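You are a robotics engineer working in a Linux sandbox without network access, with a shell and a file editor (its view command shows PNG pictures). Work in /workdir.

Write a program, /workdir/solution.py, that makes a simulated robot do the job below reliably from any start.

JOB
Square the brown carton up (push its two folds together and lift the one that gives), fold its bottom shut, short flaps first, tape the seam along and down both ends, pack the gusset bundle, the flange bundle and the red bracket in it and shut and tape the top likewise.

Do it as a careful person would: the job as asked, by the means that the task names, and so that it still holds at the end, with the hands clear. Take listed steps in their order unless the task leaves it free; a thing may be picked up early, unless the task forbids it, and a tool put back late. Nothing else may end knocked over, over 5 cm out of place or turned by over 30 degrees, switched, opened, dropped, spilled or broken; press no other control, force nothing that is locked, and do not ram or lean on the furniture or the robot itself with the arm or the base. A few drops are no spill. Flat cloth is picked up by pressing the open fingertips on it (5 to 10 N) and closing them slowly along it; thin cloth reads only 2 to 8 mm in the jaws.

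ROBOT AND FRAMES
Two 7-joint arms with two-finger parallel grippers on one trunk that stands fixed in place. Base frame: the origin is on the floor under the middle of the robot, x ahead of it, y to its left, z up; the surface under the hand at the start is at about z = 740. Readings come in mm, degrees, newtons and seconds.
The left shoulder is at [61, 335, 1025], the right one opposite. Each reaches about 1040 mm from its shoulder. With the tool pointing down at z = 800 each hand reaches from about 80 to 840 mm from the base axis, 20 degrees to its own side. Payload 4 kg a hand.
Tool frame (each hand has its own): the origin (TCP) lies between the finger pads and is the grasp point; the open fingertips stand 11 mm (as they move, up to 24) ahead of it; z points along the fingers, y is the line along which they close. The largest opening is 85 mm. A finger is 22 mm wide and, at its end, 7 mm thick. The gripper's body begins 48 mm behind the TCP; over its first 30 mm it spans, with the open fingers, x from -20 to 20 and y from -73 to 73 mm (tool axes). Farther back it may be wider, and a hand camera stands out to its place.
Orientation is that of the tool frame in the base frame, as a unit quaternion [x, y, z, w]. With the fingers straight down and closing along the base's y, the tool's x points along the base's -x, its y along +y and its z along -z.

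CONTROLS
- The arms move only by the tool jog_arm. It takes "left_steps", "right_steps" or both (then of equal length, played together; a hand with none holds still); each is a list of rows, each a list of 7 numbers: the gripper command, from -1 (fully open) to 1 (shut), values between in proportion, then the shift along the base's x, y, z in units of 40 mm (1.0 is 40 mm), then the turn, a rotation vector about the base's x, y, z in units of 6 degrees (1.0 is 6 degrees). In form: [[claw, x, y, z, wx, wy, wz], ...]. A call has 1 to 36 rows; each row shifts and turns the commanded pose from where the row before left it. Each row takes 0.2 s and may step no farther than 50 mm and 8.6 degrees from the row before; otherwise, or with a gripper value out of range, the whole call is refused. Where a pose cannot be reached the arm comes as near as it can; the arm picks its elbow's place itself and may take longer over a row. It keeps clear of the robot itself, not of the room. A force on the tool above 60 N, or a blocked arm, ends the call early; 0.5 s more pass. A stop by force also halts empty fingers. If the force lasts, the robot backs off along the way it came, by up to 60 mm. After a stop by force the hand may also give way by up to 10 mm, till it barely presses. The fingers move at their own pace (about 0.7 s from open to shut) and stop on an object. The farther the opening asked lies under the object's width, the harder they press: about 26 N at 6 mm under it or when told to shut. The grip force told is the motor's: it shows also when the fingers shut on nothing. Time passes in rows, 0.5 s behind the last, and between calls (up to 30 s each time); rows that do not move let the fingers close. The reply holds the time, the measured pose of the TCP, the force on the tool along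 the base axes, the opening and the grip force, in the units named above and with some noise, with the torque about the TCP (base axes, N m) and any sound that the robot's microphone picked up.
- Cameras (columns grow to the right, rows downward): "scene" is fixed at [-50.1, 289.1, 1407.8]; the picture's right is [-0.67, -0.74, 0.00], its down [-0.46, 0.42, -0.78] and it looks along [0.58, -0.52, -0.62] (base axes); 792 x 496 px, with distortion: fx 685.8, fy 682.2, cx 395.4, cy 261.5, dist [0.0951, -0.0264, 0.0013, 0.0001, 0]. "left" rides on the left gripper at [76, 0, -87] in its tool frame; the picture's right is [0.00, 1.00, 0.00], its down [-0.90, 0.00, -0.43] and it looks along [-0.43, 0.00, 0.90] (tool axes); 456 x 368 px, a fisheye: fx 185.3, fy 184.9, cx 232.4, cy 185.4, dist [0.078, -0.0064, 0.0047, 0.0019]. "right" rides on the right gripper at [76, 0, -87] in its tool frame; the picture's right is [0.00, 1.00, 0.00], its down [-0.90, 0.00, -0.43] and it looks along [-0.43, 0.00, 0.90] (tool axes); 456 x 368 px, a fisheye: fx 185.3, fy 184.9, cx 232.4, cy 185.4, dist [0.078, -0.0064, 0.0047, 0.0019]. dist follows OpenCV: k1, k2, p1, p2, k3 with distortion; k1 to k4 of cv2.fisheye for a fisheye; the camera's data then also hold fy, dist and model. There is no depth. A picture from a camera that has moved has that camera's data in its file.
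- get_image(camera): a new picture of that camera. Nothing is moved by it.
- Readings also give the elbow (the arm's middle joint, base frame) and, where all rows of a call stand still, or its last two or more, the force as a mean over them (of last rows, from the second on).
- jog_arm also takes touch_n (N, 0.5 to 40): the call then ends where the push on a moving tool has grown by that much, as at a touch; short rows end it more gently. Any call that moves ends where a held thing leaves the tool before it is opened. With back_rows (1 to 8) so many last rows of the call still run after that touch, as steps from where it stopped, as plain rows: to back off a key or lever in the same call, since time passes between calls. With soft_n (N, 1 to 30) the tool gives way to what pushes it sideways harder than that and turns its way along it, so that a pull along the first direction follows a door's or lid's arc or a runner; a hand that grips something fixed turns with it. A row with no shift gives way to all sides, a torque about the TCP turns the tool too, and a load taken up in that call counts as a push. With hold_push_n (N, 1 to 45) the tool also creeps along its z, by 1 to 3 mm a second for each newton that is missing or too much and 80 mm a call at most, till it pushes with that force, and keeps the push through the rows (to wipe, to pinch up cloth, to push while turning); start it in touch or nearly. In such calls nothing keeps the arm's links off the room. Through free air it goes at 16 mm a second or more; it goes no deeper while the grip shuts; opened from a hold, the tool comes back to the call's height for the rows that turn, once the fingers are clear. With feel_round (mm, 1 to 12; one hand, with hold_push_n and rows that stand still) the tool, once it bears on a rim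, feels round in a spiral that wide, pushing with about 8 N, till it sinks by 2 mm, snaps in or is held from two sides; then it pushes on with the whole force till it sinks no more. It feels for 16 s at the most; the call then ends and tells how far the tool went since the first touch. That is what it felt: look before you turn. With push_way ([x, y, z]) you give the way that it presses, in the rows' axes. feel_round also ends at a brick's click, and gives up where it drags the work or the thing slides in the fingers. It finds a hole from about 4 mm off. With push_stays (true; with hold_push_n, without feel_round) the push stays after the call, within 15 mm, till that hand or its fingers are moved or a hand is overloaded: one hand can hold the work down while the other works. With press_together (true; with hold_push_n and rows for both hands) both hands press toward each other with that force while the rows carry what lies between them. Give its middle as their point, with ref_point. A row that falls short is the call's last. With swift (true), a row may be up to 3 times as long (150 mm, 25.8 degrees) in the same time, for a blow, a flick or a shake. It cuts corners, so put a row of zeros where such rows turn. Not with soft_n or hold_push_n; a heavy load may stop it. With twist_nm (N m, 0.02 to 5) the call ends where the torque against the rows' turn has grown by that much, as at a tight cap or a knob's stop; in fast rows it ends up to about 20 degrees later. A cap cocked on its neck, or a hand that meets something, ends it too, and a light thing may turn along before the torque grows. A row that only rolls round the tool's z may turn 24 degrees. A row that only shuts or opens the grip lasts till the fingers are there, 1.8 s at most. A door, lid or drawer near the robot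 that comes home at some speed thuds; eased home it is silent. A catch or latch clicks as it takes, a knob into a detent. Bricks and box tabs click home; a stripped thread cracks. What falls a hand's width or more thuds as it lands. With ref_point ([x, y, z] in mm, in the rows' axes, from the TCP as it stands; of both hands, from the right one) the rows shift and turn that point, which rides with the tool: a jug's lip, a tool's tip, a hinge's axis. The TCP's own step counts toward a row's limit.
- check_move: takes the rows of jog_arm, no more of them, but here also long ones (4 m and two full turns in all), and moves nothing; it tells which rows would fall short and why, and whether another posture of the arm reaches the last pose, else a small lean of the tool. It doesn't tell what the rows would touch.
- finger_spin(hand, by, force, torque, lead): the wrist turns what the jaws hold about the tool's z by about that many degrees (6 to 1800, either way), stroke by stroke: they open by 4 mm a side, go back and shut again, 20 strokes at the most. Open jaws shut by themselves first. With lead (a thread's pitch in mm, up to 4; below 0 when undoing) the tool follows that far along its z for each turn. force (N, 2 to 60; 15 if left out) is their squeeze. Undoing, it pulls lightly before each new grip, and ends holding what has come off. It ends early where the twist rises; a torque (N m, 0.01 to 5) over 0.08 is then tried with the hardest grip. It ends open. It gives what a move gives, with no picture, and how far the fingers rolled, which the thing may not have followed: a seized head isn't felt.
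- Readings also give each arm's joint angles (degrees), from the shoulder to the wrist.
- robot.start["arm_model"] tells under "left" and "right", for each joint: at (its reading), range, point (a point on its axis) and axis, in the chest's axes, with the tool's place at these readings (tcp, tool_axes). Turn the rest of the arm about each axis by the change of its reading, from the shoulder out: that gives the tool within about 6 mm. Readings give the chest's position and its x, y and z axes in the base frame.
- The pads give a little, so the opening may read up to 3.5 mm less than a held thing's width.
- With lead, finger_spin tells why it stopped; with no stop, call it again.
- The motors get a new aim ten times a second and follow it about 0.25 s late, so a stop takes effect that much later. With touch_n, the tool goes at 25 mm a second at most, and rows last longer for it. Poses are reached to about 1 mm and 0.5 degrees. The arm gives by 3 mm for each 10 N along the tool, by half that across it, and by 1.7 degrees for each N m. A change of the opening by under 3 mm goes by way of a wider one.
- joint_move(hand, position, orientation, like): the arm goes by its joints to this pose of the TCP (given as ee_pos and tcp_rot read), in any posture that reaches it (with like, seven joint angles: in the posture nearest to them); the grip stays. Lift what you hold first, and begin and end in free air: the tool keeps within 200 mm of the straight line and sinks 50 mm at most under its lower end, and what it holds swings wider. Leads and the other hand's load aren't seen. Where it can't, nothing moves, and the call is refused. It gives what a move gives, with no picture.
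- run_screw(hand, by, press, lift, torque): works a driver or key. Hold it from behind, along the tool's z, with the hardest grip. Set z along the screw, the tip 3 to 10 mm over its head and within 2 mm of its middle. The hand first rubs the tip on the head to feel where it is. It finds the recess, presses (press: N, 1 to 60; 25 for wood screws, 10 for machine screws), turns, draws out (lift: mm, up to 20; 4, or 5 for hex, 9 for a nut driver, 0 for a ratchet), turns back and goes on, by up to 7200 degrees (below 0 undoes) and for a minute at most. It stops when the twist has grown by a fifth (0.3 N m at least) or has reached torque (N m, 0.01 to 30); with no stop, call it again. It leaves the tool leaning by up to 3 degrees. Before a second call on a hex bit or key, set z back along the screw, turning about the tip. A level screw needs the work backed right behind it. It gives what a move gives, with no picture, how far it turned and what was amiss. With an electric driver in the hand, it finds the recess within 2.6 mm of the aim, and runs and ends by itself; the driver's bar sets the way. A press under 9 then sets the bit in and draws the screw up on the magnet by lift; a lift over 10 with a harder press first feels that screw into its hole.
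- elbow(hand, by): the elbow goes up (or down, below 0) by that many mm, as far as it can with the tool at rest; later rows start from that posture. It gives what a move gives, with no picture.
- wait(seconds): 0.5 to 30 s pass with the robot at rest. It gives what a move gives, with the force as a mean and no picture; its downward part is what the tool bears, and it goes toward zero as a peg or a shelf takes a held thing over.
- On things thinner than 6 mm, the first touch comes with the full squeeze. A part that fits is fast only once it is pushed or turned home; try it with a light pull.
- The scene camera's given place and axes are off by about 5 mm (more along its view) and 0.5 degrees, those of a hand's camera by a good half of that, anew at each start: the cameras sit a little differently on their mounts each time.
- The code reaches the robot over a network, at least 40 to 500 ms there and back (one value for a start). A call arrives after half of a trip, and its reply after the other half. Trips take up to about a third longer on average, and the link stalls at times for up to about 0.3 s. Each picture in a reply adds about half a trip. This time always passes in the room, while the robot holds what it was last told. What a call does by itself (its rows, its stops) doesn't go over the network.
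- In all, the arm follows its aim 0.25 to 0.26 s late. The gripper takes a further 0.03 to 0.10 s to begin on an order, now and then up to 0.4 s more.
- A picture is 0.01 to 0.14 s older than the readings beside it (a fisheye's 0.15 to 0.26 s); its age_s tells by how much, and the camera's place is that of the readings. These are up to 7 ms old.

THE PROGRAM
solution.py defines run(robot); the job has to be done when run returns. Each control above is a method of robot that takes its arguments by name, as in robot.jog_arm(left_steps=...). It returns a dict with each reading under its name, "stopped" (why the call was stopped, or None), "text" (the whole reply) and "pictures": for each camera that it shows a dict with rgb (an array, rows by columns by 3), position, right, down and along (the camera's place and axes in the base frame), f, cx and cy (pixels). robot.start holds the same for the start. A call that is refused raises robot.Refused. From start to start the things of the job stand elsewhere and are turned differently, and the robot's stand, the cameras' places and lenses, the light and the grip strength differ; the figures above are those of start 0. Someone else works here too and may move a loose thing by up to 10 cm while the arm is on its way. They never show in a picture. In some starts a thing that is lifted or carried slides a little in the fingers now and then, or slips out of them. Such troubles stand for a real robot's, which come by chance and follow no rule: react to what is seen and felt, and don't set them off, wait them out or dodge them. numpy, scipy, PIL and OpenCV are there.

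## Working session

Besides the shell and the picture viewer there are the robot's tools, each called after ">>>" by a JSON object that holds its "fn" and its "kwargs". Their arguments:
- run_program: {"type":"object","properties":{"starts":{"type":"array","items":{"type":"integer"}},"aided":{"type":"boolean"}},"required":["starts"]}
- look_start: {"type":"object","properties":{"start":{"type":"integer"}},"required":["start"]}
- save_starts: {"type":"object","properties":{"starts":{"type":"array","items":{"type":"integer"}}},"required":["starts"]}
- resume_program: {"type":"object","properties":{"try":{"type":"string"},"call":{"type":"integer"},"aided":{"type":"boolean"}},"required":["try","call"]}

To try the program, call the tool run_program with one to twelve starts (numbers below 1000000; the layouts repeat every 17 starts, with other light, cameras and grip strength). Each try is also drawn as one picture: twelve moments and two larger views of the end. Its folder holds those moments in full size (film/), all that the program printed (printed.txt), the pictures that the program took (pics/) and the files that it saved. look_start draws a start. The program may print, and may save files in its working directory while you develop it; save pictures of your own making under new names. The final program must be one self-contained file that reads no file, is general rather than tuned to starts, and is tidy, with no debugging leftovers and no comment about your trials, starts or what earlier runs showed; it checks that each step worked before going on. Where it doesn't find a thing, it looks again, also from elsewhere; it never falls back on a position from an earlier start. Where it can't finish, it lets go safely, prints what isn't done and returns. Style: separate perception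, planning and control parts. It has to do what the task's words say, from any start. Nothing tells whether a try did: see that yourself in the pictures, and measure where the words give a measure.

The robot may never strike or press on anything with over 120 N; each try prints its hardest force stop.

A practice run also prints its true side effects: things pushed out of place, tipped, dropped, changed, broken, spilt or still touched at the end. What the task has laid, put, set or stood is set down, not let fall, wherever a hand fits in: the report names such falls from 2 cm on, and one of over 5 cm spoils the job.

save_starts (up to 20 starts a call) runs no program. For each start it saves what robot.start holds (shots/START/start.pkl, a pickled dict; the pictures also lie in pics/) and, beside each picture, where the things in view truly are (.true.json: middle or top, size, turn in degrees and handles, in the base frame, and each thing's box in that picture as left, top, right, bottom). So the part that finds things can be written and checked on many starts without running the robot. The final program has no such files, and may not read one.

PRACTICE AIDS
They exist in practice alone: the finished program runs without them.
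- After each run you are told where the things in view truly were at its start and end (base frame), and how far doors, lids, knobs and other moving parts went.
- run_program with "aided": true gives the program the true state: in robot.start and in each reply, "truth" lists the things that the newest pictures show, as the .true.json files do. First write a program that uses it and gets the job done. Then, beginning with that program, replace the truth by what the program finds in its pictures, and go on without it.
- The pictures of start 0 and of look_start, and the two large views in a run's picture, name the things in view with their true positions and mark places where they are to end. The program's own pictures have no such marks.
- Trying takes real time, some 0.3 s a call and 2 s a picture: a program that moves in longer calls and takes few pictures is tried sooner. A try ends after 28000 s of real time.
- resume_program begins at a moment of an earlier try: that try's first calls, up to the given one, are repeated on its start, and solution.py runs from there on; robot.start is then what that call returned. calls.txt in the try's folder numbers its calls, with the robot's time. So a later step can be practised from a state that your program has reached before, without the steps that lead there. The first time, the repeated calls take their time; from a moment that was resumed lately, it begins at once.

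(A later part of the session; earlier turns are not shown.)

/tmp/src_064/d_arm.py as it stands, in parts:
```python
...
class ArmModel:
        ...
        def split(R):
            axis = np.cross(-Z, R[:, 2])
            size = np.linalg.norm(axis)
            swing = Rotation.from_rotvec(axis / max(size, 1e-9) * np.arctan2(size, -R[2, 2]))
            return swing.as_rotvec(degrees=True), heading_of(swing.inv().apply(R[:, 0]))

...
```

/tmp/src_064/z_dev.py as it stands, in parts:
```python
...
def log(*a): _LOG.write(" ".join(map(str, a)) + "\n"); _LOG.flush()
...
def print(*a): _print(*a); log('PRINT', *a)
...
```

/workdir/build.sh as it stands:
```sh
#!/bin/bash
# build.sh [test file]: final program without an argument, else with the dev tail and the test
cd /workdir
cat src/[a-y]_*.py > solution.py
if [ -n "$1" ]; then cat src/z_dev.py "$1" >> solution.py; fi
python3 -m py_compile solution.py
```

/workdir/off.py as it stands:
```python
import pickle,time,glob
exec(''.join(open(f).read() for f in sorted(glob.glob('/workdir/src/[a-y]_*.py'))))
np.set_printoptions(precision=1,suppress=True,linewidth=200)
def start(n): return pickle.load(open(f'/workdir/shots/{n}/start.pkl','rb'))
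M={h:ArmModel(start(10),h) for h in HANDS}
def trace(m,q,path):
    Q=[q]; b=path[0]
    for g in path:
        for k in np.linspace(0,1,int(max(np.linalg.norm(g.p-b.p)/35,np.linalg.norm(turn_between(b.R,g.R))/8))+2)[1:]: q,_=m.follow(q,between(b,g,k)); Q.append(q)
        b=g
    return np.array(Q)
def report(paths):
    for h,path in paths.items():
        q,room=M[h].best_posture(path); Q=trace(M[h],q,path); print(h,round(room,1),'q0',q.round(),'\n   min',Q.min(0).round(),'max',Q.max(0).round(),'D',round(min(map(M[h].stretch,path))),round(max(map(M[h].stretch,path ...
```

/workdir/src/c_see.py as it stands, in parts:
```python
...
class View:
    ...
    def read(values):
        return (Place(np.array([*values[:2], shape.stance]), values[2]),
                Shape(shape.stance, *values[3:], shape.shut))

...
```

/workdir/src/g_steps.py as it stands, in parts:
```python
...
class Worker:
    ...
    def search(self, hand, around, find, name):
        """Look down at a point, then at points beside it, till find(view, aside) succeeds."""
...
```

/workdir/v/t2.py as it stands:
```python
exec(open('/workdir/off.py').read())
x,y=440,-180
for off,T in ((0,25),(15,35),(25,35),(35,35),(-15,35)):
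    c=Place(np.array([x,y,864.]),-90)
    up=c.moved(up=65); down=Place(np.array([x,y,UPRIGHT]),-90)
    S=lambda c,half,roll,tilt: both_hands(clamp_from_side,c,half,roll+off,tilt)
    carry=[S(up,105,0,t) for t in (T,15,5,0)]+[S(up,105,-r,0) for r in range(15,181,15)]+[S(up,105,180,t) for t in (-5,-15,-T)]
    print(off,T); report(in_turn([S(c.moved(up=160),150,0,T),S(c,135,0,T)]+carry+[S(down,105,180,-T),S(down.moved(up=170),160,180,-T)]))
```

```bash
cd /workdir && cat t2.py && cat src/z_dev.py
```

```text
def probe(job):
    arms = job.arms
    def clamps(stage, half): return both_hands(clamp_from_side, stage[0], half, *stage[1:])
    first, *others = standing_up(job.carton, job.shape.shear)
    def show(label):
        r = arms.robot.get_image(camera='scene'); T = arms.robot.fresh
        log('   @@', label, {k: (T[k]['centre'], T[k].get('yaw'), T[k].get('tilt'), T[k].get('now')) for k in ('brown carton', 'left wall', 'right wall', 'back wall') if k in T}, arms.reading['left_torque'], arms.reading['right_torque'])
    show('start')
    for stage in others[:-1]:
        arms.move(clamps(stage, 105), turn=28); show(str(stage[1:]))
def run(robot):
    _Job.steps = lambda self: [Step('probe', lambda: probe(self), lambda: True)]
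    drive(robot, '065_start133', 26)


# ======================================= DEV ==================================================
import pickle, os, glob, sys, traceback, time
np.set_printoptions(precision=1, suppress=True, linewidth=200)
_LOG = open('log.txt', 'a')
def log(*a): _LOG.write(" ".join(map(str, a)) + "\n"); _LOG.flush()
_print = print
def print(*a): _print(*a); log('PRINT', *a)
def _pack(v):
    if isinstance(v, tuple): return ('T', type(v).__name__, tuple(v))
    if isinstance(v, dict): return ('D', [(_pack(k), _pack(x)) for k, x in v.items()])
    return ('V', v)
def _unpack(v):
    return globals()[v[1]](*v[2]) if v[0] == 'T' else {_unpack(k): _unpack(x) for k, x in v[1]} if v[0] == 'D' else v[1]
class Spy:
    def __init__(s, robot, n=0):
        s.r = robot; s.Refused = robot.Refused; s.start = dict(robot.start); s.n = n; s.T = {}; s.job = None; s.fresh = {}; s.tag = ''
        s.truth(s.start); os.makedirs('st', exist_ok=True); os.makedirs('ds', exist_ok=True)
    def truth(s, r):
        if r.get('truth'): s.fresh = {t['name'].replace('brown carton ', ''): t for t in r['truth']}; s.T.update(s.fresh)
    def save(s):
        j = s.job
        if j: pickle.dump((_pack({k: v for k, v in vars(j.arms).items() if k in ('aim', 'mount_error', 'emptied_over')}), _pack({k: v for k, v in vars(j).items() if k not in ("arms", "steps")})), open(f'st/{s.n}.pkl', 'wb'))
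    def __getattr__(s, name):
        def call(**kw):
            s.save()
            try: r = getattr(s.r, name)(**kw)
            except s.Refused as e: log('REFUSED', name, e); raise
            s.n += 1; s.truth(r)
            names = []; f = sys._getframe(1)
            while f:
                if (hasattr(_Job, f.f_code.co_name) and f.f_code.co_name not in ('attempt', 'perform')) or f.f_code.co_name == 'press': names.append(f.f_code.co_name)
                f = f.f_back
            s.tag = '<'.join(names[:2])
            if name == 'get_image':
                h = kw['camera']; pic = dict(r['pictures'][h]); rgb = pic.pop('rgb'); cv2.imwrite(f'ds/{s.n}.png', np.ascontiguousarray(rgb[..., ::-1])); j = s.job
                pickle.dump(dict(pic=pic, camera=h, tag='<'.join(names), truth=s.fresh, hand=tuple(j.arms.pose(h)), error=j.arms.mount_error[h],
                                 carton=tuple(j.carton), shape=j.shape and tuple(j.shape)), open(f'ds/{s.n}.pkl', 'wb'))
                return r
            hs = [h for h in HANDS if h + '_steps' in kw or kw.get('hand') == h] or HANDS
            msg = f"[{s.n}] {s.tag}{'' if name=='jog_arm' else ' '+name} {r['t']:.0f}s"
            for h in hs: msg += f" | {h[0]} {np.array(r[h+'_ee_pos']).round().astype(int)} F{np.array(r[h+'_force'])} g{r[h+'_opening']:.0f}/{r[h+'_gripper_force']:.0f} q{np.array(r[h+'_joint angles']).round().astype(int)}"
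            head = ' / '.join(l for l in r['text'].split('\n') if l and not l.startswith(('t: ', 'left_', 'right_', 'chest', 'truth', 'left joints', 'right joints', 'stops so far')))[:130]
            log(' '.join(msg.split()).replace('[ ', '['), ('!! ' + head) if head else '')
            return r
        return call
def true_carton(T, guess):
    P = lambda k, f='centre': np.array(T[k][f], float)
    shear = next((v for v in (T.get('left wall', {}).get('now'), T.get('right wall', {}).get('now'), 180 - T['back wall']['now'] if 'back wall' in T else None) if v is not None), None)
    if 'brown carton' not in T: return None
    b = T['brown carton']; yaw = nearest_turn(b['yaw'], guess.yaw, 180)
    if b['tilt'] < 45: return Place(np.array([*b['centre'][:2], BENCH]), yaw), Shape(LYING, 2.0 if shear is None else shear)
    z = b['centre'][2]; end = 'bottom' if z > 830 else 'top'
    sh = 90.0 if shear is None else shear
    if end == 'top': sh = 180 - sh
    o = P('brown carton') + (heading(yaw + 90) * 77 + heading(yaw) * 75 * cos(sh)) * (1 if end == 'bottom' else -1)
    if 'left wall' in T and 'right wall' in T: o = (P('left wall') + P('right wall')) / 2
    ang = lambda ks: (lambda v: float(np.mean(v)) if v else None)([T[f'{k} {end} flap']['now'] for k in ks if f'{k} {end} flap' in T])
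    s, l = ang(('left', 'right')), ang(('front', 'back')); st = INVERTED if end == 'bottom' else UPRIGHT
    return Place(np.array([*o[:2], st]), yaw), Shape(st, sh, 90.0 if s is None else s, 0.0 if l is None else l, bool(l and l > 80))
def true_hold(g, hand):
    o = hand.R.T @ (np.array(g['centre']) - hand.p); h = hand.R.T @ (np.array(g['handles'][0]) - hand.p); d = o - h
    b = np.degrees(np.arctan2(d[2], d[0])); p = -gun_hold(b, 0, 0).R @ o
    return b, p
def _pl(p): return p and f'{p.origin.round().astype(int)} {p.yaw:.1f}'
def watch(spy):
    G = globals(); old = {k: G[k] for k in ('sure_of', 'find_carton', 'find_gun', 'find_gun_again', 'find_hold', 'find_good', 'area_packed', 'tape_contrasts')}; S = []
    def sure_of(fits, least): S.append([round(float(f[0]), 2) for f in sorted(fits, key=lambda f: -f[0])[:2]]); return old['sure_of'](fits, least)
    def err(p, q): return f' ERR {q.local(p.origin).round().astype(int)} {nearest_turn(p.yaw - q.yaw, 0, 180):.1f}' if p else f' TRUE {_pl(q)}'
    def thing(name): g = spy.fresh.get(name); return g and Place(np.array(g['centre'], float), g['yaw'])
    def find_carton(views, guess, shapes, *a):
        S.clear(); r = old['find_carton'](views, guess, shapes, *a); t = true_carton(spy.fresh, r[0] if r else guess)
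        log(f'   @{spy.n} carton', S, r and _pl(r[0]), r and np.round(r[1][1:]).astype(int), (err(r and r[0], t[0]) + f' {np.round(t[1][1:4]).astype(int)}') if t else ''); return r
    def gun_log(name, *a):
        S.clear(); r = old[name](*a); t = thing('red tape gun')
        log(f'   @{spy.n} {name}', S, r and (_pl(r[0]), 'lie', [i for i, l in enumerate(GUN_LIES) if l is r[1]]), err(r and r[0], t) + f" tilt {spy.fresh['red tape gun']['tilt']}" if t else ''); return r
    find_gun, find_gun_again = partial(gun_log, 'find_gun'), partial(gun_log, 'find_gun_again')
    def find_hold(view):
        S.clear(); r = old['find_hold'](view); g = spy.fresh.get('red tape gun')
        log(f'   @{spy.n} hold', S, r and (round(float(slant_of(r)), 1), r.p), ('TRUE %.1f %s' % true_hold(g, view.hand)) if g else ''); return r
    def find_good(good, *a):
        S.clear(); r = old['find_good'](good, *a); t = thing(good.name); log(f'   @{spy.n} {good.name}', S, _pl(r), err(r, t) + f" tilt {spy.fresh[good.name]['tilt']}" if t else ''); return r
    def area_packed(*a): r = old['area_packed'](*a); log(f'   @{spy.n} area', a[0], round(r)); return r
    def tape_contrasts(*a):
        r = old['tape_contrasts'](*a)
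        if sys._getframe(1).f_code.co_name == 'is_taped': log(f'   @{spy.n} tape', (r * 100).round().astype(int))
        return r
    G.update({k: v for k, v in locals().items() if k in old})
_Job = Job
def drive(robot, src=None, n=0, first=0, last=99):
    """Run steps first..last, optionally resuming from call n of run src."""
    spy = Spy(robot, n)
    if src:
        S = pickle.load(open('/workdir/shots/0/start.pkl', 'rb')); spy.start.setdefault('arm_model', S['arm_model']); spy.start['pictures'] = S['pictures']
        globals()['mount_error'] = lambda *a: np.zeros(3)
    job = _Job(spy); spy.job = job; watch(spy); log('mount', job.arms.mount_error)
    if src:
        a, j = pickle.load(open(glob.glob(f'/workdir/runs/{src}/st/{n}.pkl')[0], 'rb'))
        vars(job.arms).update(_unpack(a)); vars(job).update(_unpack(j))
    steps = job.steps()
    def wrap(i, step):
        def go():
            log(f'=== step {i} {step.name} from call {spy.n}'); step.act()
        return step._replace(act=go)
    job.steps = lambda: [wrap(i, s) for i, s in enumerate(steps) if first <= i <= last]
    class J(_Job):
        def __new__(cls, robot): return job
    globals()['Job'] = J
    try: _run(spy)
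    except Exception: log(traceback.format_exc()); raise
    finally: spy.save(); globals()['Job'] = _Job
_run = run
```

```bash
cd /workdir && sed -i "s/r = arms.robot.get_image(camera='scene'); T = arms.robot.fresh/r = arms.robot.r.get_image(camera='scene'); arms.robot.truth(r); T = arms.robot.fresh/" t2.py && ./build.sh t2.py && sed -n 1,45p runs/065_start133/log.txt | cut -c1-260
```

```text
mount {'left': array([ 3.1,  2.2, -6.5]), 'right': array([5.2, 3.6, 1.3])}
=== step 0 square the carton up from call 0
[1] search<look_for_carton 2s | l [520 165 1076] F[-0.3 0.2 -0.3] g85/0 q[-4 30 -42 68 20 88 145] | r [497 -222 1076] F[-0.3 0.3 -0.2] g85/0 q[-21 30 -60 76 25 88 144] 
[2] search<look_for_carton joint_move 11s | r [398 -210 1076] F[0.1 -0.1 0.4] g85/0 q[-32 16 -65 92 14 81 -15] 
[3] search<look_for_carton 17s | l [400 146 1076] F[0.3 0.3 -0.8] g85/0 q[19 11 -11 89 2 80 -30] | r [398 -210 1076] F[-0.5 -1.2 0.3] g85/0 q[-32 16 -65 92 14 81 -15] 
   @4 carton [[0.88]] [ 491 -124  740] -75.3 [2 0 0 0]  ERR [1 3 0] -0.3 [2 0 0]
[5] reach_carton<square 22s | l [455 9 1074] F[0.7 0.2 0.1] g31/0 q[42 28 6 65 -3 88 -142] | r [564 -402 1075] F[-0.4 0.2 0.4] g30/0 q[-26 31 -34 64 17 90 -79] 
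[6] reach_carton<square 25s | l [457 8 865] F[-0.2 0.3 0.3] g31/0 q[42 38 5 88 -4 54 -140] | r [564 -402 864] F[-0.1 -0.2 -0.2] g30/0 q[-26 41 -30 88 23 57 -86] 
   @8 carton [[0.94]] [ 488 -123  740] -75.0 [2 0 0 0]  ERR [-1  0  0] 0.0 [2 0 0]
[9] reach_carton<square 29s | l [454 10 865] F[0. 0.4 0.5] g31/0 q[42 37 5 89 -4 54 -141] | r [563 -400 864] F[0.2 0.9 0.3] g30/0 q[-26 41 -30 88 23 57 -86] 
[10] square 34s | l [454 2 764] F[-0.8 0.5 0. ] g31/0 q[42 47 4 92 -4 41 -141] | r [561 -392 766] F[0.1 2.2 4. ] g30/0 q[-22 50 -25 93 28 44 -91] 
[11] square 37s | l [458 -9 765] F[-7.8 21.4 9.1] g31/0 q[43 49 5 88 -4 46 -142] | r [557 -387 764] F[5.6 -18.1 0.6] g30/0 q[-20 49 -24 95 28 42 -93] 
[12] square 39s | l [460 -12 765] F[-2. 14.5 5.4] g31/1 q[43 49 4 88 -4 45 -142] | r [558 -387 810] F[3.3 -10.4 1.4] g30/0 q[-23 45 -27 93 26 48 -91] 
[13] square 46s | l [489 -123 763] F[-1.7 4. -5.5] g30/0 q[-1 71 -50 108 -1 -17 -113] | r [528 -267 886] F[2. -6.3 18.8] g30/0 q[32 46 -7 94 53 76 -144] 
[14] square 49s | r [530 -277 925] F[1.2 0.4 0.2] g30/0 q[29 41 -9 94 52 78 -139] 
[15] square 51s | l [482 -96 864] F[0.2 0.6 -0.1] g30/0 q[-5 55 -53 112 -9 -7 -115] | r [530 -278 984] F[-0.6 0.5 0. ] g30/0 q[29 35 -9 91 51 83 -132] 
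[16] search<look_for_carton 53s | l [481 -93 1077] F[0. 0.2 -0.1] g30/0 q[-11 29 -58 98 -14 25 -129] | r [529 -278 1074] F[-0.3 0.6 -0.7] g30/0 q[28 29 -10 83 50 92 -122] 
[17] search<look_for_carton 58s | l [402 144 1074] F[0.1 0.2 0.4] g30/0 q[-20 25 -73 88 24 85 -54] | r [484 -279 1074] F[0.9 1.1 0.3] g85/0 q[-15 19 -31 81 10 82 -8] 
   @18 carton [[0.92]] [ 529 -271  740] -75.2 [79  0  0  0]  ERR [-3  2  0] -0.2 [81  0  0]
=== step 1 stand it bottom up from call 18
[19] reach_carton<carry joint_move 65s | l [491 -126 1075] F[-0.1 -0.2 -0.2] g30/0 q[49 28 17 71 -28 63 -131] 
[20] reach_carton<carry 68s | l [491 -126 1075] F[0.5 -1.1 0.4] g55/0 q[49 28 17 71 -28 63 -131] | r [568 -439 1073] F[-0.3 0.4 0.6] g55/0 q[-29 43 -13 45 -14 108 -59] 
[21] reach_carton<carry 70s | l [492 -126 942] F[0.6 0.2 0.6] g55/0 q[46 34 12 86 -35 44 -120] | r [575 -443 941] F[0.3 -1.1 0.1] g55/0 q[-30 48 -13 61 -12 88 -53] 
   @23 carton [[0.96]] [ 527 -271  740] -75.1 [79  0  0  0]  ERR [-3  0  0] -0.1 [81  0  0]
[24] reach_carton<carry 74s | l [489 -126 942] F[-0.3 -0.3 -0.3] g55/0 q[46 34 12 86 -34 43 -120] | r [572 -443 941] F[-0.6 -0.2 1. ] g55/0 q[-30 47 -13 62 -12 88 -53] 
[25] clamp<carry 79s | l [491 -132 827] F[-0.2 0.7 0.3] g55/0 q[11 52 -38 103 -64 0 -69] | r [570 -437 824] F[-0.4 -0.2 0.6] g55/0 q[-35 64 -15 58 -18 87 -45] 
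[26] clamp<carry 82s | l [498 -156 826] F[-3.6 10.9 0.5] g56/2 q[18 51 -29 99 -65 6 -72] | r [565 -416 826] F[3.9 -10.4 -0.5] g56/2 q[-34 61 -15 64 -18 83 -46] 
[27] carry<stand_up 89s | l [441 -67 885] F[-0.2 2. 1.5] g56/0 q[-22 84 -52 111 -79 37 -91] | r [441 -321 884] F[0.4 -3.4 0.1] g55/1 q[-41 68 -5 93 -50 98 -107] 
[28] carry<stand_up 92s | l [440 -67 862] F[-1.4 4.1 2.3] g59/2 q[-22 87 -51 110 -77 37 -90] | r [440 -322 861] F[-0.2 -3.5 0. ] g55/1 q[-41 72 -5 92 -50 98 -106] !! stopped in row 10 (left hand): the force on the tool changed by as much as was asked; the comm
[29] let_go<carry 94s | l [440 -43 863] F[-0.4 -1. 1.1] g55/0 q[-25 86 -49 111 -75 40 -92] | r [440 -346 860] F[0.4 0.1 -0.2] g55/0 q[-43 72 -4 89 -49 101 -107] 
[30] let_go<carry 96s | l [438 -23 994] F[-0.9 -0.2 0. ] g55/0 q[-30 68 -57 118 -77 40 -105] | r [441 -367 990] F[-0.4 -0.4 0.2] g55/0 q[-48 57 -10 91 -48 106 -120] 
[31] search<look_for_carton 97s | l [439 -23 1076] F[0.3 0.2 0.2] g55/0 q[-33 57 -62 117 -78 42 -118] | r [441 -365 1077] F[0.6 -0.3 0. ] g55/0 q[-54 49 -20 91 -49 107 -132] 
[32] search<look_for_carton joint_move 104s | r [398 -211 1075] F[-0.5 0.2 0.2] g55/0 q[-31 15 -64 93 14 81 -14] 
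[33] search<look_for_carton 112s | l [400 143 1075] F[0.3 0. 0.1] g55/0 q[-18 22 -68 88 21 84 -50] | r [398 -211 1075] F[0.1 0.1 0.9] g85/0 q[-31 15 -64 93 14 81 -14] 
[34] search<look_for_carton 113s | l [400 143 1075] F[-0.3 0. -0.3] g55/0 q[-18 22 -68 88 21 84 -50] | r [398 -211 1075] F[-0.4 -0.3 0.1] g85/0 q[-31 15 -64 93 14 81 -14] 
   @35 carton [[0.91, 0.54]] [ 445 -161  740] -83.9 [74  0  0  0]  ERR [2 2 0] 0.1 [74  0  0]
PRINT Not yet done: stand it bottom up.
=== step 1 stand it bottom up from call 35
[36] reach_carton<carry joint_move 120s | l [431 -18 1075] F[-0.5 1.5 -1.4] g55/0 q[51 16 28 91 -34 65 -109] 
[37] reach_carton<carry 124s | l [431 -18 1075] F[0.1 1.1 0. ] g55/0 q[51 16 28 91 -34 65 -109] | r [464 -345 1075] F[-1.2 -0.6 0.4] g55/0 q[-47 24 -40 82 -11 86 -74] 
[38] reach_carton<carry 126s | l [430 -19 941] F[0. 0.2 0. ] g55/0 q[48 24 24 106 -47 47 -91] | r [465 -344 942] F[0.4 -0.5 0.6] g55/0 q[-45 32 -38 98 -7 64 -70] 
   @40 carton [[0.96]] [ 442 -156  740] -84.0 [73  0  0  0]  ERR [-3 -1  0] 0.0 [74  0  0]
[41] reach_carton<carry 129s | l [427 -16 941] F[0.2 -0.2 -0.7] g55/0 q[48 24 24 106 -47 47 -91] | r [463 -342 941] F[0.1 -0.1 -0.2] g55/0 q[-45 32 -38 98 -7 64 -70] 
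[42] clamp<carry 135s | l [428 -23 826] F[0.2 -1. -0.5] g55/0 q[29 39 8 120 -95 41 -32] | r [461 -335 826] F[-0.1 -0.4 -0.5] g55/0 q[-50 53 -38 100 -10 54 -57] 
[43] clamp<carry 137s | l [431 -46 826] F[-0.3 13. 2.6] g56/2 q[31 40 7 118 -95 38 -36] | r [462 -313 824] F[1.4 -12.9 -0.5] g56/2 q[-48 52 -38 103 -11 51 -59] 
```

>>> {"fn": "resume_program", "kwargs": {"try": "065_start133", "call": 26, "aided": true}}

```text
start 133: the program ran to its end; ended at 106 s after 22 calls; force stops 0; side effects: none; picture: runs/067_start133/film.png
truly, at the start (base frame, mm): brown carton middle [488.0, -124.0, 742.0], turned -75.0 degrees; gusset bundle middle [370.0, 203.0, 754.0], turned -87.0 degrees; brown carton inside top [448.0, -135.0, 818.0], turned -75.0 degrees; flange bundle middle [465.0, 207.0, 757.0], turned -87.0 degrees; red bracket middle [560.0, 211.0, 763.0], turned -87.0 degrees; green goods tray middle [465.0, 207.0, 745.0], turned -87.0 degrees; brown carton back wall middle [527.0, -269.0, 751.0], turned to 178.0 degrees (shut 90.0, open 0.0); brown carton back bottom flap middle [444.0, -291.0, 751.0], turned to 0.0 degrees (shut 90.0, open 0.0); brown carton back top flap middle [610.0, -246.0, 751.0], turned to 0.0 degrees (shut 90.0, open 0.0); brown carton left wall middle [479.0, -90.0, 748.0], turned to 2.0 degrees (shut 90.0, open 0.0); brown carton front bottom flap middle [405.0, -146.0, 742.0], turned to 0.0 degrees (shut 90.0, open 0.0); brown carton left bottom flap middle [400.0, -111.0, 748.0], turned to 0.0 degrees (shut 90.0, open 0.0); brown carton front top flap middle [572.0, -101.0, 742.0], turned to 0.0 degrees (shut 90.0, open 0.0); brown carton left top flap middle [559.0, -69.0, 748.0], turned to 0.0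 degrees (shut 90.0, open 0.0); red tape gun middle [482.0, -471.0, 769.0], turned -6.0 degrees; carton leaflet middle [836.0, -70.0, 873.0], turned -83.0 degrees
truly, at the end (base frame, mm): brown carton middle [438.0, -140.0, 742.0], turned -81.0 degrees; gusset bundle middle [370.0, 203.0, 754.0], turned -87.0 degrees; brown carton inside top [396.0, -146.0, 818.0], turned -81.0 degrees; flange bundle middle [465.0, 207.0, 757.0], turned -87.0 degrees; red bracket middle [560.0, 211.0, 763.0], turned -87.0 degrees; brown carton back wall middle [448.0, -199.0, 883.0], turned to 113.9 degrees (shut 90.0, open 0.0); brown carton back bottom flap middle [363.0, -213.0, 883.0], turned to 0.3 degrees (shut 90.0, open 0.0); brown carton back top flap middle [533.0, -185.0, 883.0], turned to 0.2 degrees (shut 90.0, open 0.0); brown carton left wall middle [425.0, -59.0, 813.0], turned to 66.1 degrees (shut 90.0, open 0.0); brown carton right wall middle [461.0, -280.0, 812.0], turned to 66.1 degrees (shut 90.0, open 0.0); brown carton right bottom flap middle [380.0, -293.0, 811.0], turned to -0.0 degrees (shut 90.0, open 0.0); brown carton left top flap middle [506.0, -46.0, 813.0], turned to -0.0 degrees (shut 90.0, open 0.0); brown carton left bottom flap middle [343.0, -73.0, 813.0], turned to 0.0 degrees (shut 90.0, open 0.0); brown carton right top flap middle [542.0, -266.0, 811.0], turned to 0.0 degrees (shut 90.0, open 0.0); brown carton front top flap middle [523.0, -126.0, 742.0], turned to 1.0 degrees (shut 90.0, open 0.0); red tape gun middle [480.0, -481.0, 769.0], turned -7.0 degrees
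truly, parts that move: brown carton back wall turns from 90 (shut) to 0 (open) degrees: 178 at the start, 103.1 to 178 on the way, 113.9 at the end; brown carton back bottom flap turns from 90 (shut) to 0 (open) degrees: 0 at the start, 0 to 0.3 on the way, 0.3 at the end; brown carton back top flap turns from 90 (shut) to 0 (open) degrees: 0 at the start, 0 to 0.2 on the way, 0.2 at the end; brown carton left wall turns from 90 (shut) to 0 (open) degrees: 2 at the start, 2 to 76.9 on the way, 66.1 at the end; brown carton front bottom flap turns from 90 (shut) to 0 (open) degrees: 0 at the start, 0 to 1.1 on the way, 1.1 at the end; brown carton left bottom flap turns from 90 (shut) to 0 (open) degrees: 0 at the start, 0 to 0 on the way, 0 at the end; brown carton front top flap turns from 90 (shut) to 0 (open) degrees: 0 at the start, 0 to 1 on the way, 1 at the end; brown carton left top flap turns from 90 (shut) to 0 (open) degrees: 0 at the start, 0 to 0 on the way, -0 at the end
The carton is packed, shut and taped.
```

```bash
cd /workdir && cat runs/067_start133/log.txt | cut -c1-420
```

```text
mount {'left': array([0., 0., 0.]), 'right': array([0., 0., 0.])}
=== step 0 probe from call 26
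   @@ start {'brown carton': ([528.0, -269.0, 743.0], -76.0, 1, None), 'left wall': ([504.0, -177.0, 817.0], None, None, 76.9), 'right wall': ([560.0, -393.0, 819.0], None, None, 76.9), 'back wall': ([536.0, -301.0, 893.0], None, None, 103.1)} [0.03, -0.01, -0.1] [-0.1, -0.08, -0.09]
[27] 84s | l [497 -155 860] F[-3.6 11.3 -1.3] g56/2 q[24 44 -20 98 -63 13 -80] | r [564 -415 861] F[3.8 -11.7 -0.8] g56/1 q[-34 58 -16 64 -19 86 -47] 
   @@ (0, 48) {'brown carton': ([526.0, -265.0, 778.0], -76.0, 1, None), 'left wall': ([504.0, -176.0, 851.0], None, None, 73.8), 'right wall': ([559.0, -393.0, 854.0], None, None, 73.8), 'back wall': ([536.0, -304.0, 927.0], None, None, 106.2)} [0.08, 0.1, -0.13] [-0.09, -0.09, -0.11]
[28] 86s | l [470 -106 888] F[-1.5 9.8 0.2] g56/1 q[2 46 -41 108 -71 11 -56] | r [504 -373 887] F[1. -9.6 0.1] g55/1 q[-41 50 -20 84 -26 77 -46] 
   @@ (0, 41.0) {'brown carton': ([485.0, -214.0, 809.0], -83.0, 1, None), 'left wall': ([474.0, -128.0, 880.0], None, None, 69.0), 'right wall': ([502.0, -350.0, 883.0], None, None, 69.0), 'back wall': ([491.0, -264.0, 954.0], None, None, 111.0)} [0.05, -0.04, -0.02] [-0.06, 0.0, -0.05]
[29] 89s | l [439 -65 908] F[-0.3 -0.4 1.1] g55/0 q[-25 74 -69 116 -65 6 -30] | r [440 -324 906] F[-0.2 -0.2 -0.2] g55/0 q[-53 55 -25 100 -37 76 -34] 
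   @@ (0, 20) {'brown carton': ([443.0, -160.0, 756.0], -90.0, 7, None), 'left wall': ([443.0, -65.0, 817.0], None, None, 70.7), 'right wall': ([444.0, -286.0, 845.0], None, None, 70.7), 'back wall': ([444.0, -191.0, 906.0], None, None, 109.3)} [0.02, 0.0, -0.01] [-0.07, 0.02, 0.03]
[30] 91s | l [443 -66 912] F[3. 0.4 10.2] g55/1 q[-23 73 -60 112 -65 22 -42] | r [442 -324 905] F[-1.1 -2.9 0.6] g56/1 q[-49 59 -21 95 -38 84 -48] 
   @@ (15, 15.0) {'brown carton': ([444.0, -159.0, 760.0], -89.0, 10, None), 'left wall': ([443.0, -65.0, 817.0], None, None, 67.4), 'right wall': ([445.0, -286.0, 853.0], None, None, 67.4), 'back wall': ([444.0, -192.0, 910.0], None, None, 112.6)} [-0.13, -0.35, 0.09] [0.03, -0.03, 0.07]
[31] 93s | l [442 -67 907] F[0.7 1.4 5. ] g55/0 q[-23 76 -57 110 -67 29 -51] | r [442 -323 902] F[-0.2 -2.6 -0.3] g56/0 q[-48 63 -19 92 -40 89 -60] 
   @@ (30, 10.0) {'brown carton': ([438.0, -131.0, 769.0], -86.0, 14, None), 'left wall': ([432.0, -54.0, 812.0], None, None, 50.5), 'right wall': ([448.0, -270.0, 865.0], None, None, 50.5), 'back wall': ([442.0, -193.0, 908.0], None, None, 129.5)} [-0.02, -0.07, 0.06] [0.04, -0.01, 0.05]
[32] 95s | l [442 -68 902] F[-0.6 0.2 2.1] g55/0 q[-23 81 -56 110 -71 33 -58] | r [442 -322 901] F[-0.2 -0.6 -0.9] g55/0 q[-46 66 -16 92 -43 93 -71] 
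   @@ (45, 5.0) {'brown carton': ([432.0, -114.0, 777.0], -82.0, 19, None), 'left wall': ([423.0, -49.0, 807.0], None, None, 37.7), 'right wall': ([451.0, -259.0, 876.0], None, None, 37.7), 'back wall': ([443.0, -195.0, 906.0], None, None, 142.3)} [-0.04, -0.04, -0.03] [-0.02, -0.03, 0.0]
[33] 97s | l [440 -67 899] F[-0.4 2.5 -0.2] g55/0 q[-24 85 -57 112 -78 32 -63] | r [441 -321 898] F[0. -2.1 -0.7] g55/0 q[-46 67 -12 94 -47 94 -82] 
   @@ (60, 1) {'brown carton': ([433.0, -113.0, 779.0], -81.0, 20, None), 'left wall': ([424.0, -51.0, 806.0], None, None, 35.5), 'right wall': ([455.0, -259.0, 879.0], None, None, 35.5), 'back wall': ([446.0, -196.0, 906.0], None, None, 144.5)} [0.04, -0.02, 0.02] [0.02, 0.02, 0.02]
[34] 100s | l [441 -68 900] F[0.9 2.1 0.7] g55/0 q[-23 84 -55 112 -79 34 -77] | r [441 -321 899] F[-0.6 -1.6 -0.5] g55/0 q[-43 67 -9 94 -49 97 -95] 
   @@ (75, 1) {'brown carton': ([433.0, -115.0, 779.0], -79.0, 20, None), 'left wall': ([421.0, -53.0, 807.0], None, None, 36.1), 'right wall': ([462.0, -259.0, 880.0], None, None, 36.1), 'back wall': ([449.0, -196.0, 907.0], None, None, 143.9)} [0.02, -0.03, 0.02] [0.05, -0.01, 0.02]
[35] 102s | l [440 -68 901] F[-0.9 0.4 2. ] g55/0 q[-23 83 -54 112 -80 36 -91] | r [441 -320 899] F[0.4 -1. -0.4] g55/0 q[-42 66 -6 95 -50 98 -108] 
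   @@ (90, 1) {'brown carton': ([435.0, -115.0, 781.0], -78.0, 21, None), 'left wall': ([421.0, -54.0, 807.0], None, None, 34.9), 'right wall': ([465.0, -258.0, 883.0], None, None, 34.9), 'back wall': ([452.0, -196.0, 909.0], None, None, 145.1)} [0.01, 0.01, 0.0] [0.0, 0.01, 0.03]
[36] 103s | l [440 -69 885] F[-0.6 1.8 2.2] g56/0 q[-22 85 -52 111 -80 37 -90] | r [441 -321 883] F[0.3 -0.9 -0.5] g55/0 q[-42 68 -6 94 -50 98 -107] 
   @@ (90, 1) {'brown carton': ([432.0, -115.0, 779.0], -80.0, 19, None), 'left wall': ([422.0, -55.0, 805.0], None, None, 33.3), 'right wall': ([460.0, -263.0, 875.0], None, None, 33.3), 'back wall': ([451.0, -203.0, 901.0], None, None, 146.7)} [0.02, 0.03, 0.0] [0.01, -0.05, -0.01]
[37] 106s | l [439 -69 1077] F[-0.6 -0.6 0.8] g55/0 q[-27 60 -66 115 -84 35 -112] | r [440 -321 1076] F[0.1 -0.4 -0.3] g55/0 q[-47 46 -14 97 -54 105 -126] 
PRINT The carton is packed, shut and taped.
```

View /workdir/runs/067_start133/film.png

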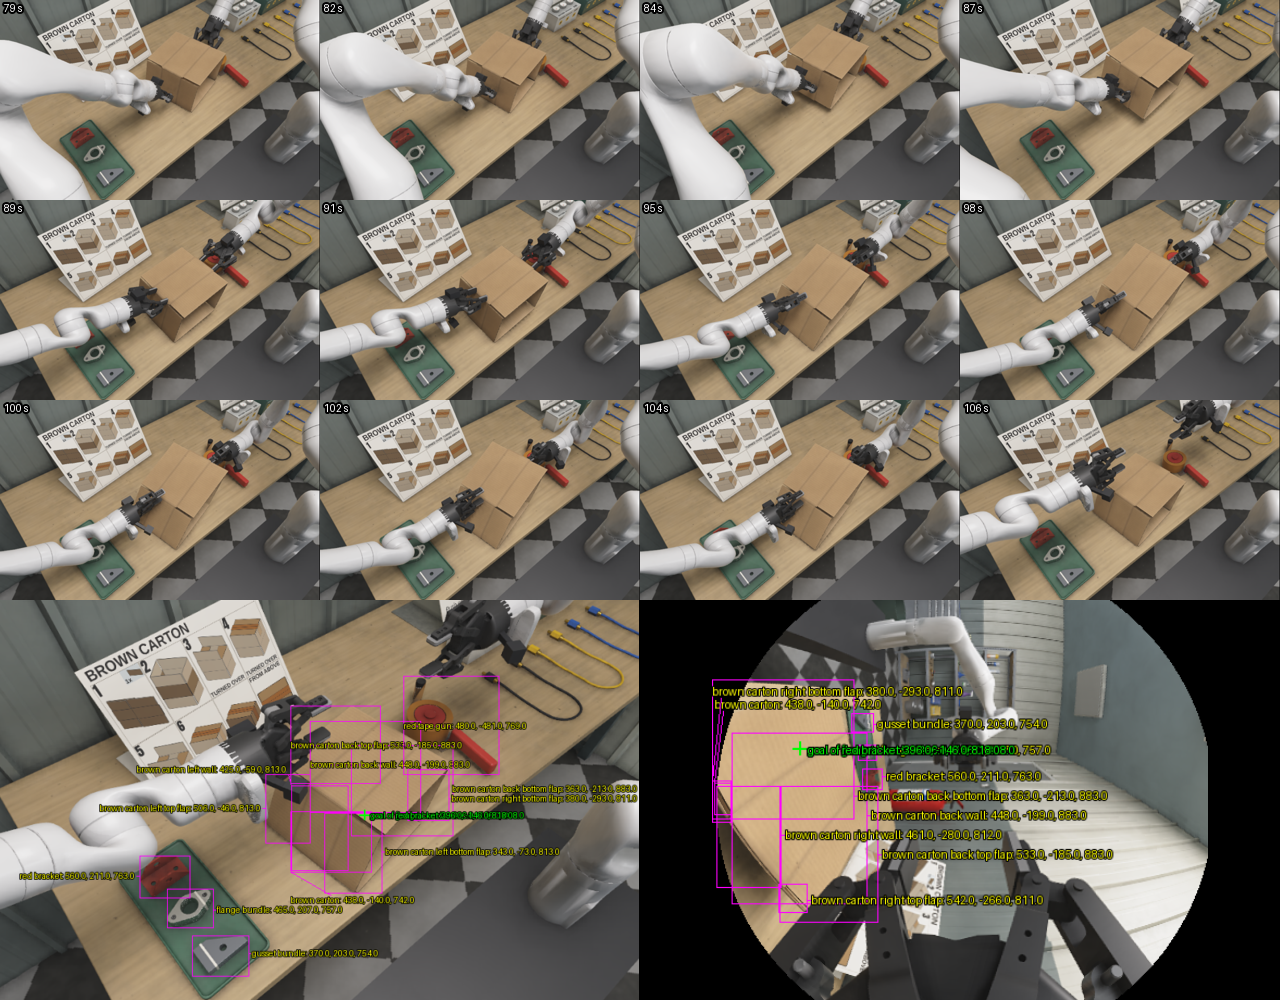

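```bash
cd /workdir && python3 - <<'E'
import glob,re
for d in sorted(glob.glob('runs/06[0-5]_start*')):
    try: L=open(d+'/log.txt').read().split('\n')
    except: continue
    idx=[i for i,l in enumerate(L) if 'carry<stand_up' in l]
    if not idx: continue
    i=idx[0]
    pre=[l for l in L[:i] if ' carton [' in l][-1]
    post=[l for l in L[i:] if ' carton [' in l][0]
    def s(l):
        m=re.findall(r'F\[([^\]]*)\] g\S+ q\[([^\]]*)\]',l)
        return ' | '.join(f"F{round(float(f.split()[1]))} q[{q}]" for f,q in m[:1])
    a=re.search(r'\] \[ *(\d+) +(-?\d+) +\d+\] (\S+) \[ *(\d+)',pre).groups()
    b=re.search(r'\] \[ *(\d+) +(-?\d+) +(\d+)\] (\S+) \[ *(\d+)',post)
    tb=re.search(r'\[ *(\d+) +\d+ +\d+\]$',post)
    print(d[5:],a,s(L[i-1]),'->',s(L[i]),'=>',b and b.group(3), tb and tb.group(1))
E
```

```text
060_start51 ('516', '-334', '-69.2', '81') F13 q[16 63 -56 95 103 24 121] -> F13 q[-25 87 -55 111 104 -34 87] => 864 88
060_start53 ('415', '-302', '-89.0', '80') F13 q[26 48 -23 102 -73 16 -60] -> F14 q[-16 76 -39 111 -86 52 -89] => 864 89
060_start54 ('350', '-280', '-111.4', '81') F12 q[22 52 -25 92 -39 34 -72] -> F14 q[-22 83 -50 111 -80 39 -91] => 864 89
060_start55 ('486', '-313', '-65.7', '80') F13 q[13 66 -64 104 116 37 108] -> F14 q[-26 89 -57 111 107 -31 85] => 864 89
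060_start56 ('445', '-305', '-107.5', '86') F12 q[23 57 -20 76 -36 43 -79] -> F13 q[-22 84 -51 111 -80 39 -91] => 864 89
060_start57 ('394', '-349', '-98.0', '79') F11 q[36 50 -11 90 -61 29 -72] -> F13 q[-8 71 -29 112 -92 62 -89] => 864 90
060_start58 ('559', '-220', '-65.9', '79') F11 q[8 53 -43 106 -55 -9 -83] -> F14 q[-28 93 -63 111 -66 24 -100] => 864 88
060_start59 ('488', '-382', '-95.1', '80') F12 q[36 58 -8 71 -49 37 -87] -> F14 q[-14 75 -37 111 -87 54 -89] => 864 90
060_start60 ('384', '-265', '-109.0', '82') F12 q[19 52 -23 91 -40 36 -72] -> F13 q[-22 83 -49 111 -80 40 -91] => 864 88
060_start61 ('494', '-241', '-76.2', '80') F12 q[10 51 -40 107 -27 -2 -106] -> F14 q[-31 101 -72 111 -43 14 -119] => 864 90
061_start69 ('348', '-366', '-97.3', '80') F12 q[38 49 -17 95 -65 21 -70] -> F12 q[-10 72 -31 112 -90 61 -88] => 864 90
061_start70 ('413', '-295', '-88.7', '79') F12 q[24 48 -25 103 -72 13 -60] -> F12 q[-17 78 -42 112 -86 49 -88] => 864 89
061_start71 ('353', '-277', '-111.2', '81') F12 q[21 52 -25 92 -39 34 -72] -> F12 q[-22 83 -50 112 -81 39 -90] => 864 88
061_start72 ('484', '-312', '-66.7', '79') F12 q[13 64 -63 104 115 34 109] -> F13 q[-26 89 -58 111 108 -29 85] => 864 89
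061_start73 ('447', '-299', '-108.2', '83') F11 q[22 58 -20 74 -34 44 -80] -> F12 q[-22 83 -50 111 -80 40 -91] => 864 89
061_start74 ('392', '-363', '-98.4', '79') F12 q[38 51 -11 88 -58 29 -75] -> F13 q[-12 74 -34 111 -89 57 -89] => 864 90
061_start75 ('557', '-216', '-64.8', '79') F11 q[6 54 -46 107 -57 -12 -81] -> F2 q[-28 94 -64 111 -66 23 -99] => 740 None
061_start76 ('489', '-380', '-94.5', '79') F11 q[36 57 -8 72 -50 36 -87] -> F14 q[-14 76 -37 111 -87 54 -89] => 864 88
061_start79 ('554', '-343', '-83.0', '80')  -> F-1 q[-23 68 -56 114 -71 24 -33] => 740 None
061_start80 ('405', '-263', '-74.9', '80') F13 q[11 56 -55 118 -48 -24 -89] -> F13 q[-30 97 -67 111 -59 19 -105] => 864 90
061_start82 ('527', '-268', '-75.4', '80') F9 q[19 50 -28 99 -66 7 -72] -> F11 q[-22 83 -50 111 -80 39 -92] => 864 89
061_start84 ('345', '-311', '-109.1', '81')  -> F1 q[-3 66 -20 112 -93 72 -86] => 864 85
062_start100 ('441', '-334', '-88.7', '79') F12 q[31 50 -18 94 -63 19 -73] -> F14 q[-19 80 -46 111 -83 45 -90] => 864 88
062_start85 ('514', '-336', '-69.5', '79') F11 q[15 65 -60 95 104 28 124] -> F13 q[-24 86 -54 111 104 -34 87] => 864 87
062_start87 ('415', '-290', '-88.1', '80') F12 q[23 48 -26 104 -76 13 -57] -> F13 q[-15 76 -38 112 -87 52 -89] => 864 90
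062_start88 ('354', '-275', '-110.9', '80') F11 q[21 51 -24 92 -41 34 -71] -> F12 q[-22 83 -50 111 -80 40 -90] => 864 89
062_start89 ('485', '-310', '-66.4', '79') F12 q[13 65 -63 104 115 35 108] -> F14 q[-26 89 -58 111 108 -29 85] => 864 89
062_start90 ('447', '-304', '-108.4', '84') F9 q[23 58 -20 74 -35 44 -80] -> F13 q[-22 83 -50 111 -80 39 -91] => 864 88
062_start92 ('558', '-224', '-64.7', '79') F10 q[9 53 -43 106 -53 -11 -87] -> F14 q[-29 95 -65 111 -62 22 -103] => 864 89
062_start93 ('486', '-386', '-95.3', '80') F11 q[37 58 -7 70 -49 37 -88] -> F14 q[-14 75 -36 111 -88 55 -89] => 864 90
062_start94 ('383', '-270', '-108.6', '79') F12 q[20 52 -23 90 -40 35 -73] -> F12 q[-22 84 -50 111 -80 39 -91] => 864 88
062_start95 ('493', '-236', '-76.5', '79') F10 q[6 54 -47 107 -72 -6 -57] -> F12 q[-16 77 -40 111 -86 51 -89] => 864 88
062_start97 ('405', '-260', '-75.4', '81') F13 q[11 54 -53 118 -45 -22 -92] -> F14 q[-30 98 -68 111 -55 19 -108] => 864 89
062_start98 ('415', '-335', '-89.1', '81') F12 q[30 49 -22 98 -66 15 -70] -> F12 q[-20 81 -47 111 -82 43 -90] => 864 89
063_start102 ('517', '-336', '-68.2', '79') F13 q[17 62 -55 95 102 25 121] -> F13 q[-25 88 -56 111 106 -32 86] => 864 89
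063_start103 ('347', '-368', '-97.9', '81') F11 q[38 49 -16 95 -65 22 -70] -> F3 q[-10 72 -31 112 -91 60 -88] => 740 None
063_start104 ('415', '-295', '-88.2', '78') F13 q[24 48 -26 104 -74 13 -58] -> F13 q[-15 76 -39 111 -86 52 -89] => 864 90
063_start105 ('353', '-272', '-111.6', '79') F11 q[21 52 -24 92 -41 35 -70] -> F13 q[-21 82 -49 111 -81 41 -90] => 864 89
063_start106 ('485', '-309', '-66.7', '80') F13 q[14 64 -62 104 115 33 108] -> F13 q[-26 90 -59 111 108 -29 85] => 864 90
063_start107 ('447', '-296', '-108.3', '83') F10 q[22 57 -20 75 -35 44 -79] -> F12 q[-22 83 -50 111 -80 40 -91] => 864 90
063_start108 ('393', '-364', '-98.3', '80') F12 q[38 51 -10 88 -59 30 -75] -> F13 q[-13 74 -35 112 -88 56 -89] => 864 90
063_start109 ('557', '-218', '-65.7', '79') F11 q[6 53 -45 106 -56 -11 -81] -> F2 q[-28 94 -63 111 -67 23 -99] => 740 None
063_start110 ('485', '-386', '-95.5', '81') F12 q[37 58 -6 70 -50 38 -87] -> F16 q[-14 75 -36 112 -88 55 -88] => 864 90
063_start111 ('385', '-263', '-109.0', '79') F11 q[19 52 -23 90 -40 36 -72] -> F13 q[-22 83 -50 111 -81 40 -90] => 864 89
063_start112 ('493', '-242', '-76.4', '80') F12 q[10 51 -40 107 -27 -2 -105] -> F13 q[-31 101 -71 111 -44 15 -118] => 864 88
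063_start113 ('553', '-328', '-83.1', '79') F12 q[30 54 -12 80 -51 26 -89] -> F13 q[-22 84 -50 111 -80 39 -91] => 864 88
064_start114 ('403', '-258', '-75.0', '81') F12 q[9 58 -59 119 -51 -27 -85] -> F11 q[-29 95 -64 111 -63 22 -102] => 864 90
064_start115 ('417', '-332', '-89.1', '79') F13 q[30 49 -21 97 -65 16 -70] -> F13 q[-20 80 -46 111 -82 44 -90] => 864 89
064_start116 ('526', '-266', '-75.3', '79') F10 q[19 50 -27 100 -70 7 -68] -> F14 q[-22 84 -51 111 -79 38 -91] => 864 89
064_start117 ('441', '-334', '-89.4', '79') F12 q[32 50 -16 93 -63 21 -73] -> F14 q[-18 78 -43 111 -84 48 -90] => 864 89
064_start118 ('345', '-307', '-109.1', '80') F12 q[37 49 -4 92 -62 41 -61] -> F12 q[-2 69 -20 112 -94 71 -89] => 864 89
064_start119 ('516', '-342', '-68.7', '80') F12 q[16 65 -59 94 103 28 123] -> F14 q[-24 87 -54 110 104 -34 87] => 864 89
064_start120 ('347', '-367', '-96.2', '80') F13 q[38 49 -18 96 -65 19 -70] -> F14 q[-13 74 -35 111 -88 56 -89] => 864 89
064_start121 ('414', '-299', '-88.3', '81') F12 q[23 48 -27 104 -72 12 -60] -> F11 q[-15 76 -39 111 -86 52 -89] => 864 89
064_start122 ('353', '-276', '-111.8', '79') F12 q[22 52 -24 91 -40 35 -71] -> F14 q[-21 82 -49 111 -81 40 -90] => 864 89
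064_start123 ('486', '-307', '-66.3', '79') F13 q[13 63 -62 104 115 33 108] -> F3 q[-26 90 -59 111 108 -29 86] => 740 74
064_start124 ('443', '-312', '-107.7', '87') F10 q[23 57 -20 75 -36 43 -80] -> F12 q[-22 84 -51 111 -79 38 -91] => 864 88
064_start125 ('394', '-355', '-98.2', '79') F13 q[37 51 -10 89 -61 29 -73] -> F14 q[-12 74 -33 111 -89 59 -89] => 864 89
065_start126 ('558', '-216', '-66.1', '80') F11 q[6 54 -45 106 -56 -10 -80] -> F14 q[-27 92 -61 111 -68 26 -98] => 864 89
065_start127 ('488', '-376', '-94.2', '80') F12 q[36 57 -7 72 -50 36 -87] -> F13 q[-14 75 -36 111 -88 55 -89] => 864 89
065_start128 ('386', '-265', '-109.9', '78') F12 q[20 52 -22 89 -40 37 -72] -> F12 q[-21 82 -49 111 -81 41 -91] => 864 88
065_start129 ('495', '-244', '-75.3', '79') F9 q[12 51 -39 107 -25 -3 -110] -> F12 q[-31 103 -72 111 -40 14 -121] => 864 87
065_start130 ('551', '-334', '-84.4', '81') F10 q[30 55 -10 78 -52 29 -88] -> F12 q[-22 83 -50 111 -80 40 -91] => 864 88
065_start131 ('404', '-257', '-75.5', '80') F10 q[11 54 -53 119 -43 -22 -94] -> F13 q[-30 99 -69 111 -53 17 -110] => 864 90
065_start132 ('414', '-333', '-89.5', '79') F13 q[30 49 -22 97 -65 15 -71] -> F13 q[-18 78 -43 111 -84 48 -90] => 864 89
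065_start133 ('527', '-271', '-75.1', '79') F11 q[18 51 -29 99 -65 6 -72] -> F2 q[-22 84 -52 111 -79 37 -91] => 740 74
065_start134 ('440', '-331', '-89.0', '80') F12 q[32 50 -16 94 -65 20 -72] -> F12 q[-18 80 -44 111 -84 47 -89] => 864 89
065_start135 ('346', '-307', '-109.9', '80') F11 q[37 49 -4 91 -61 42 -62] -> F12 q[-3 69 -20 112 -94 71 -90] => 864 89
```

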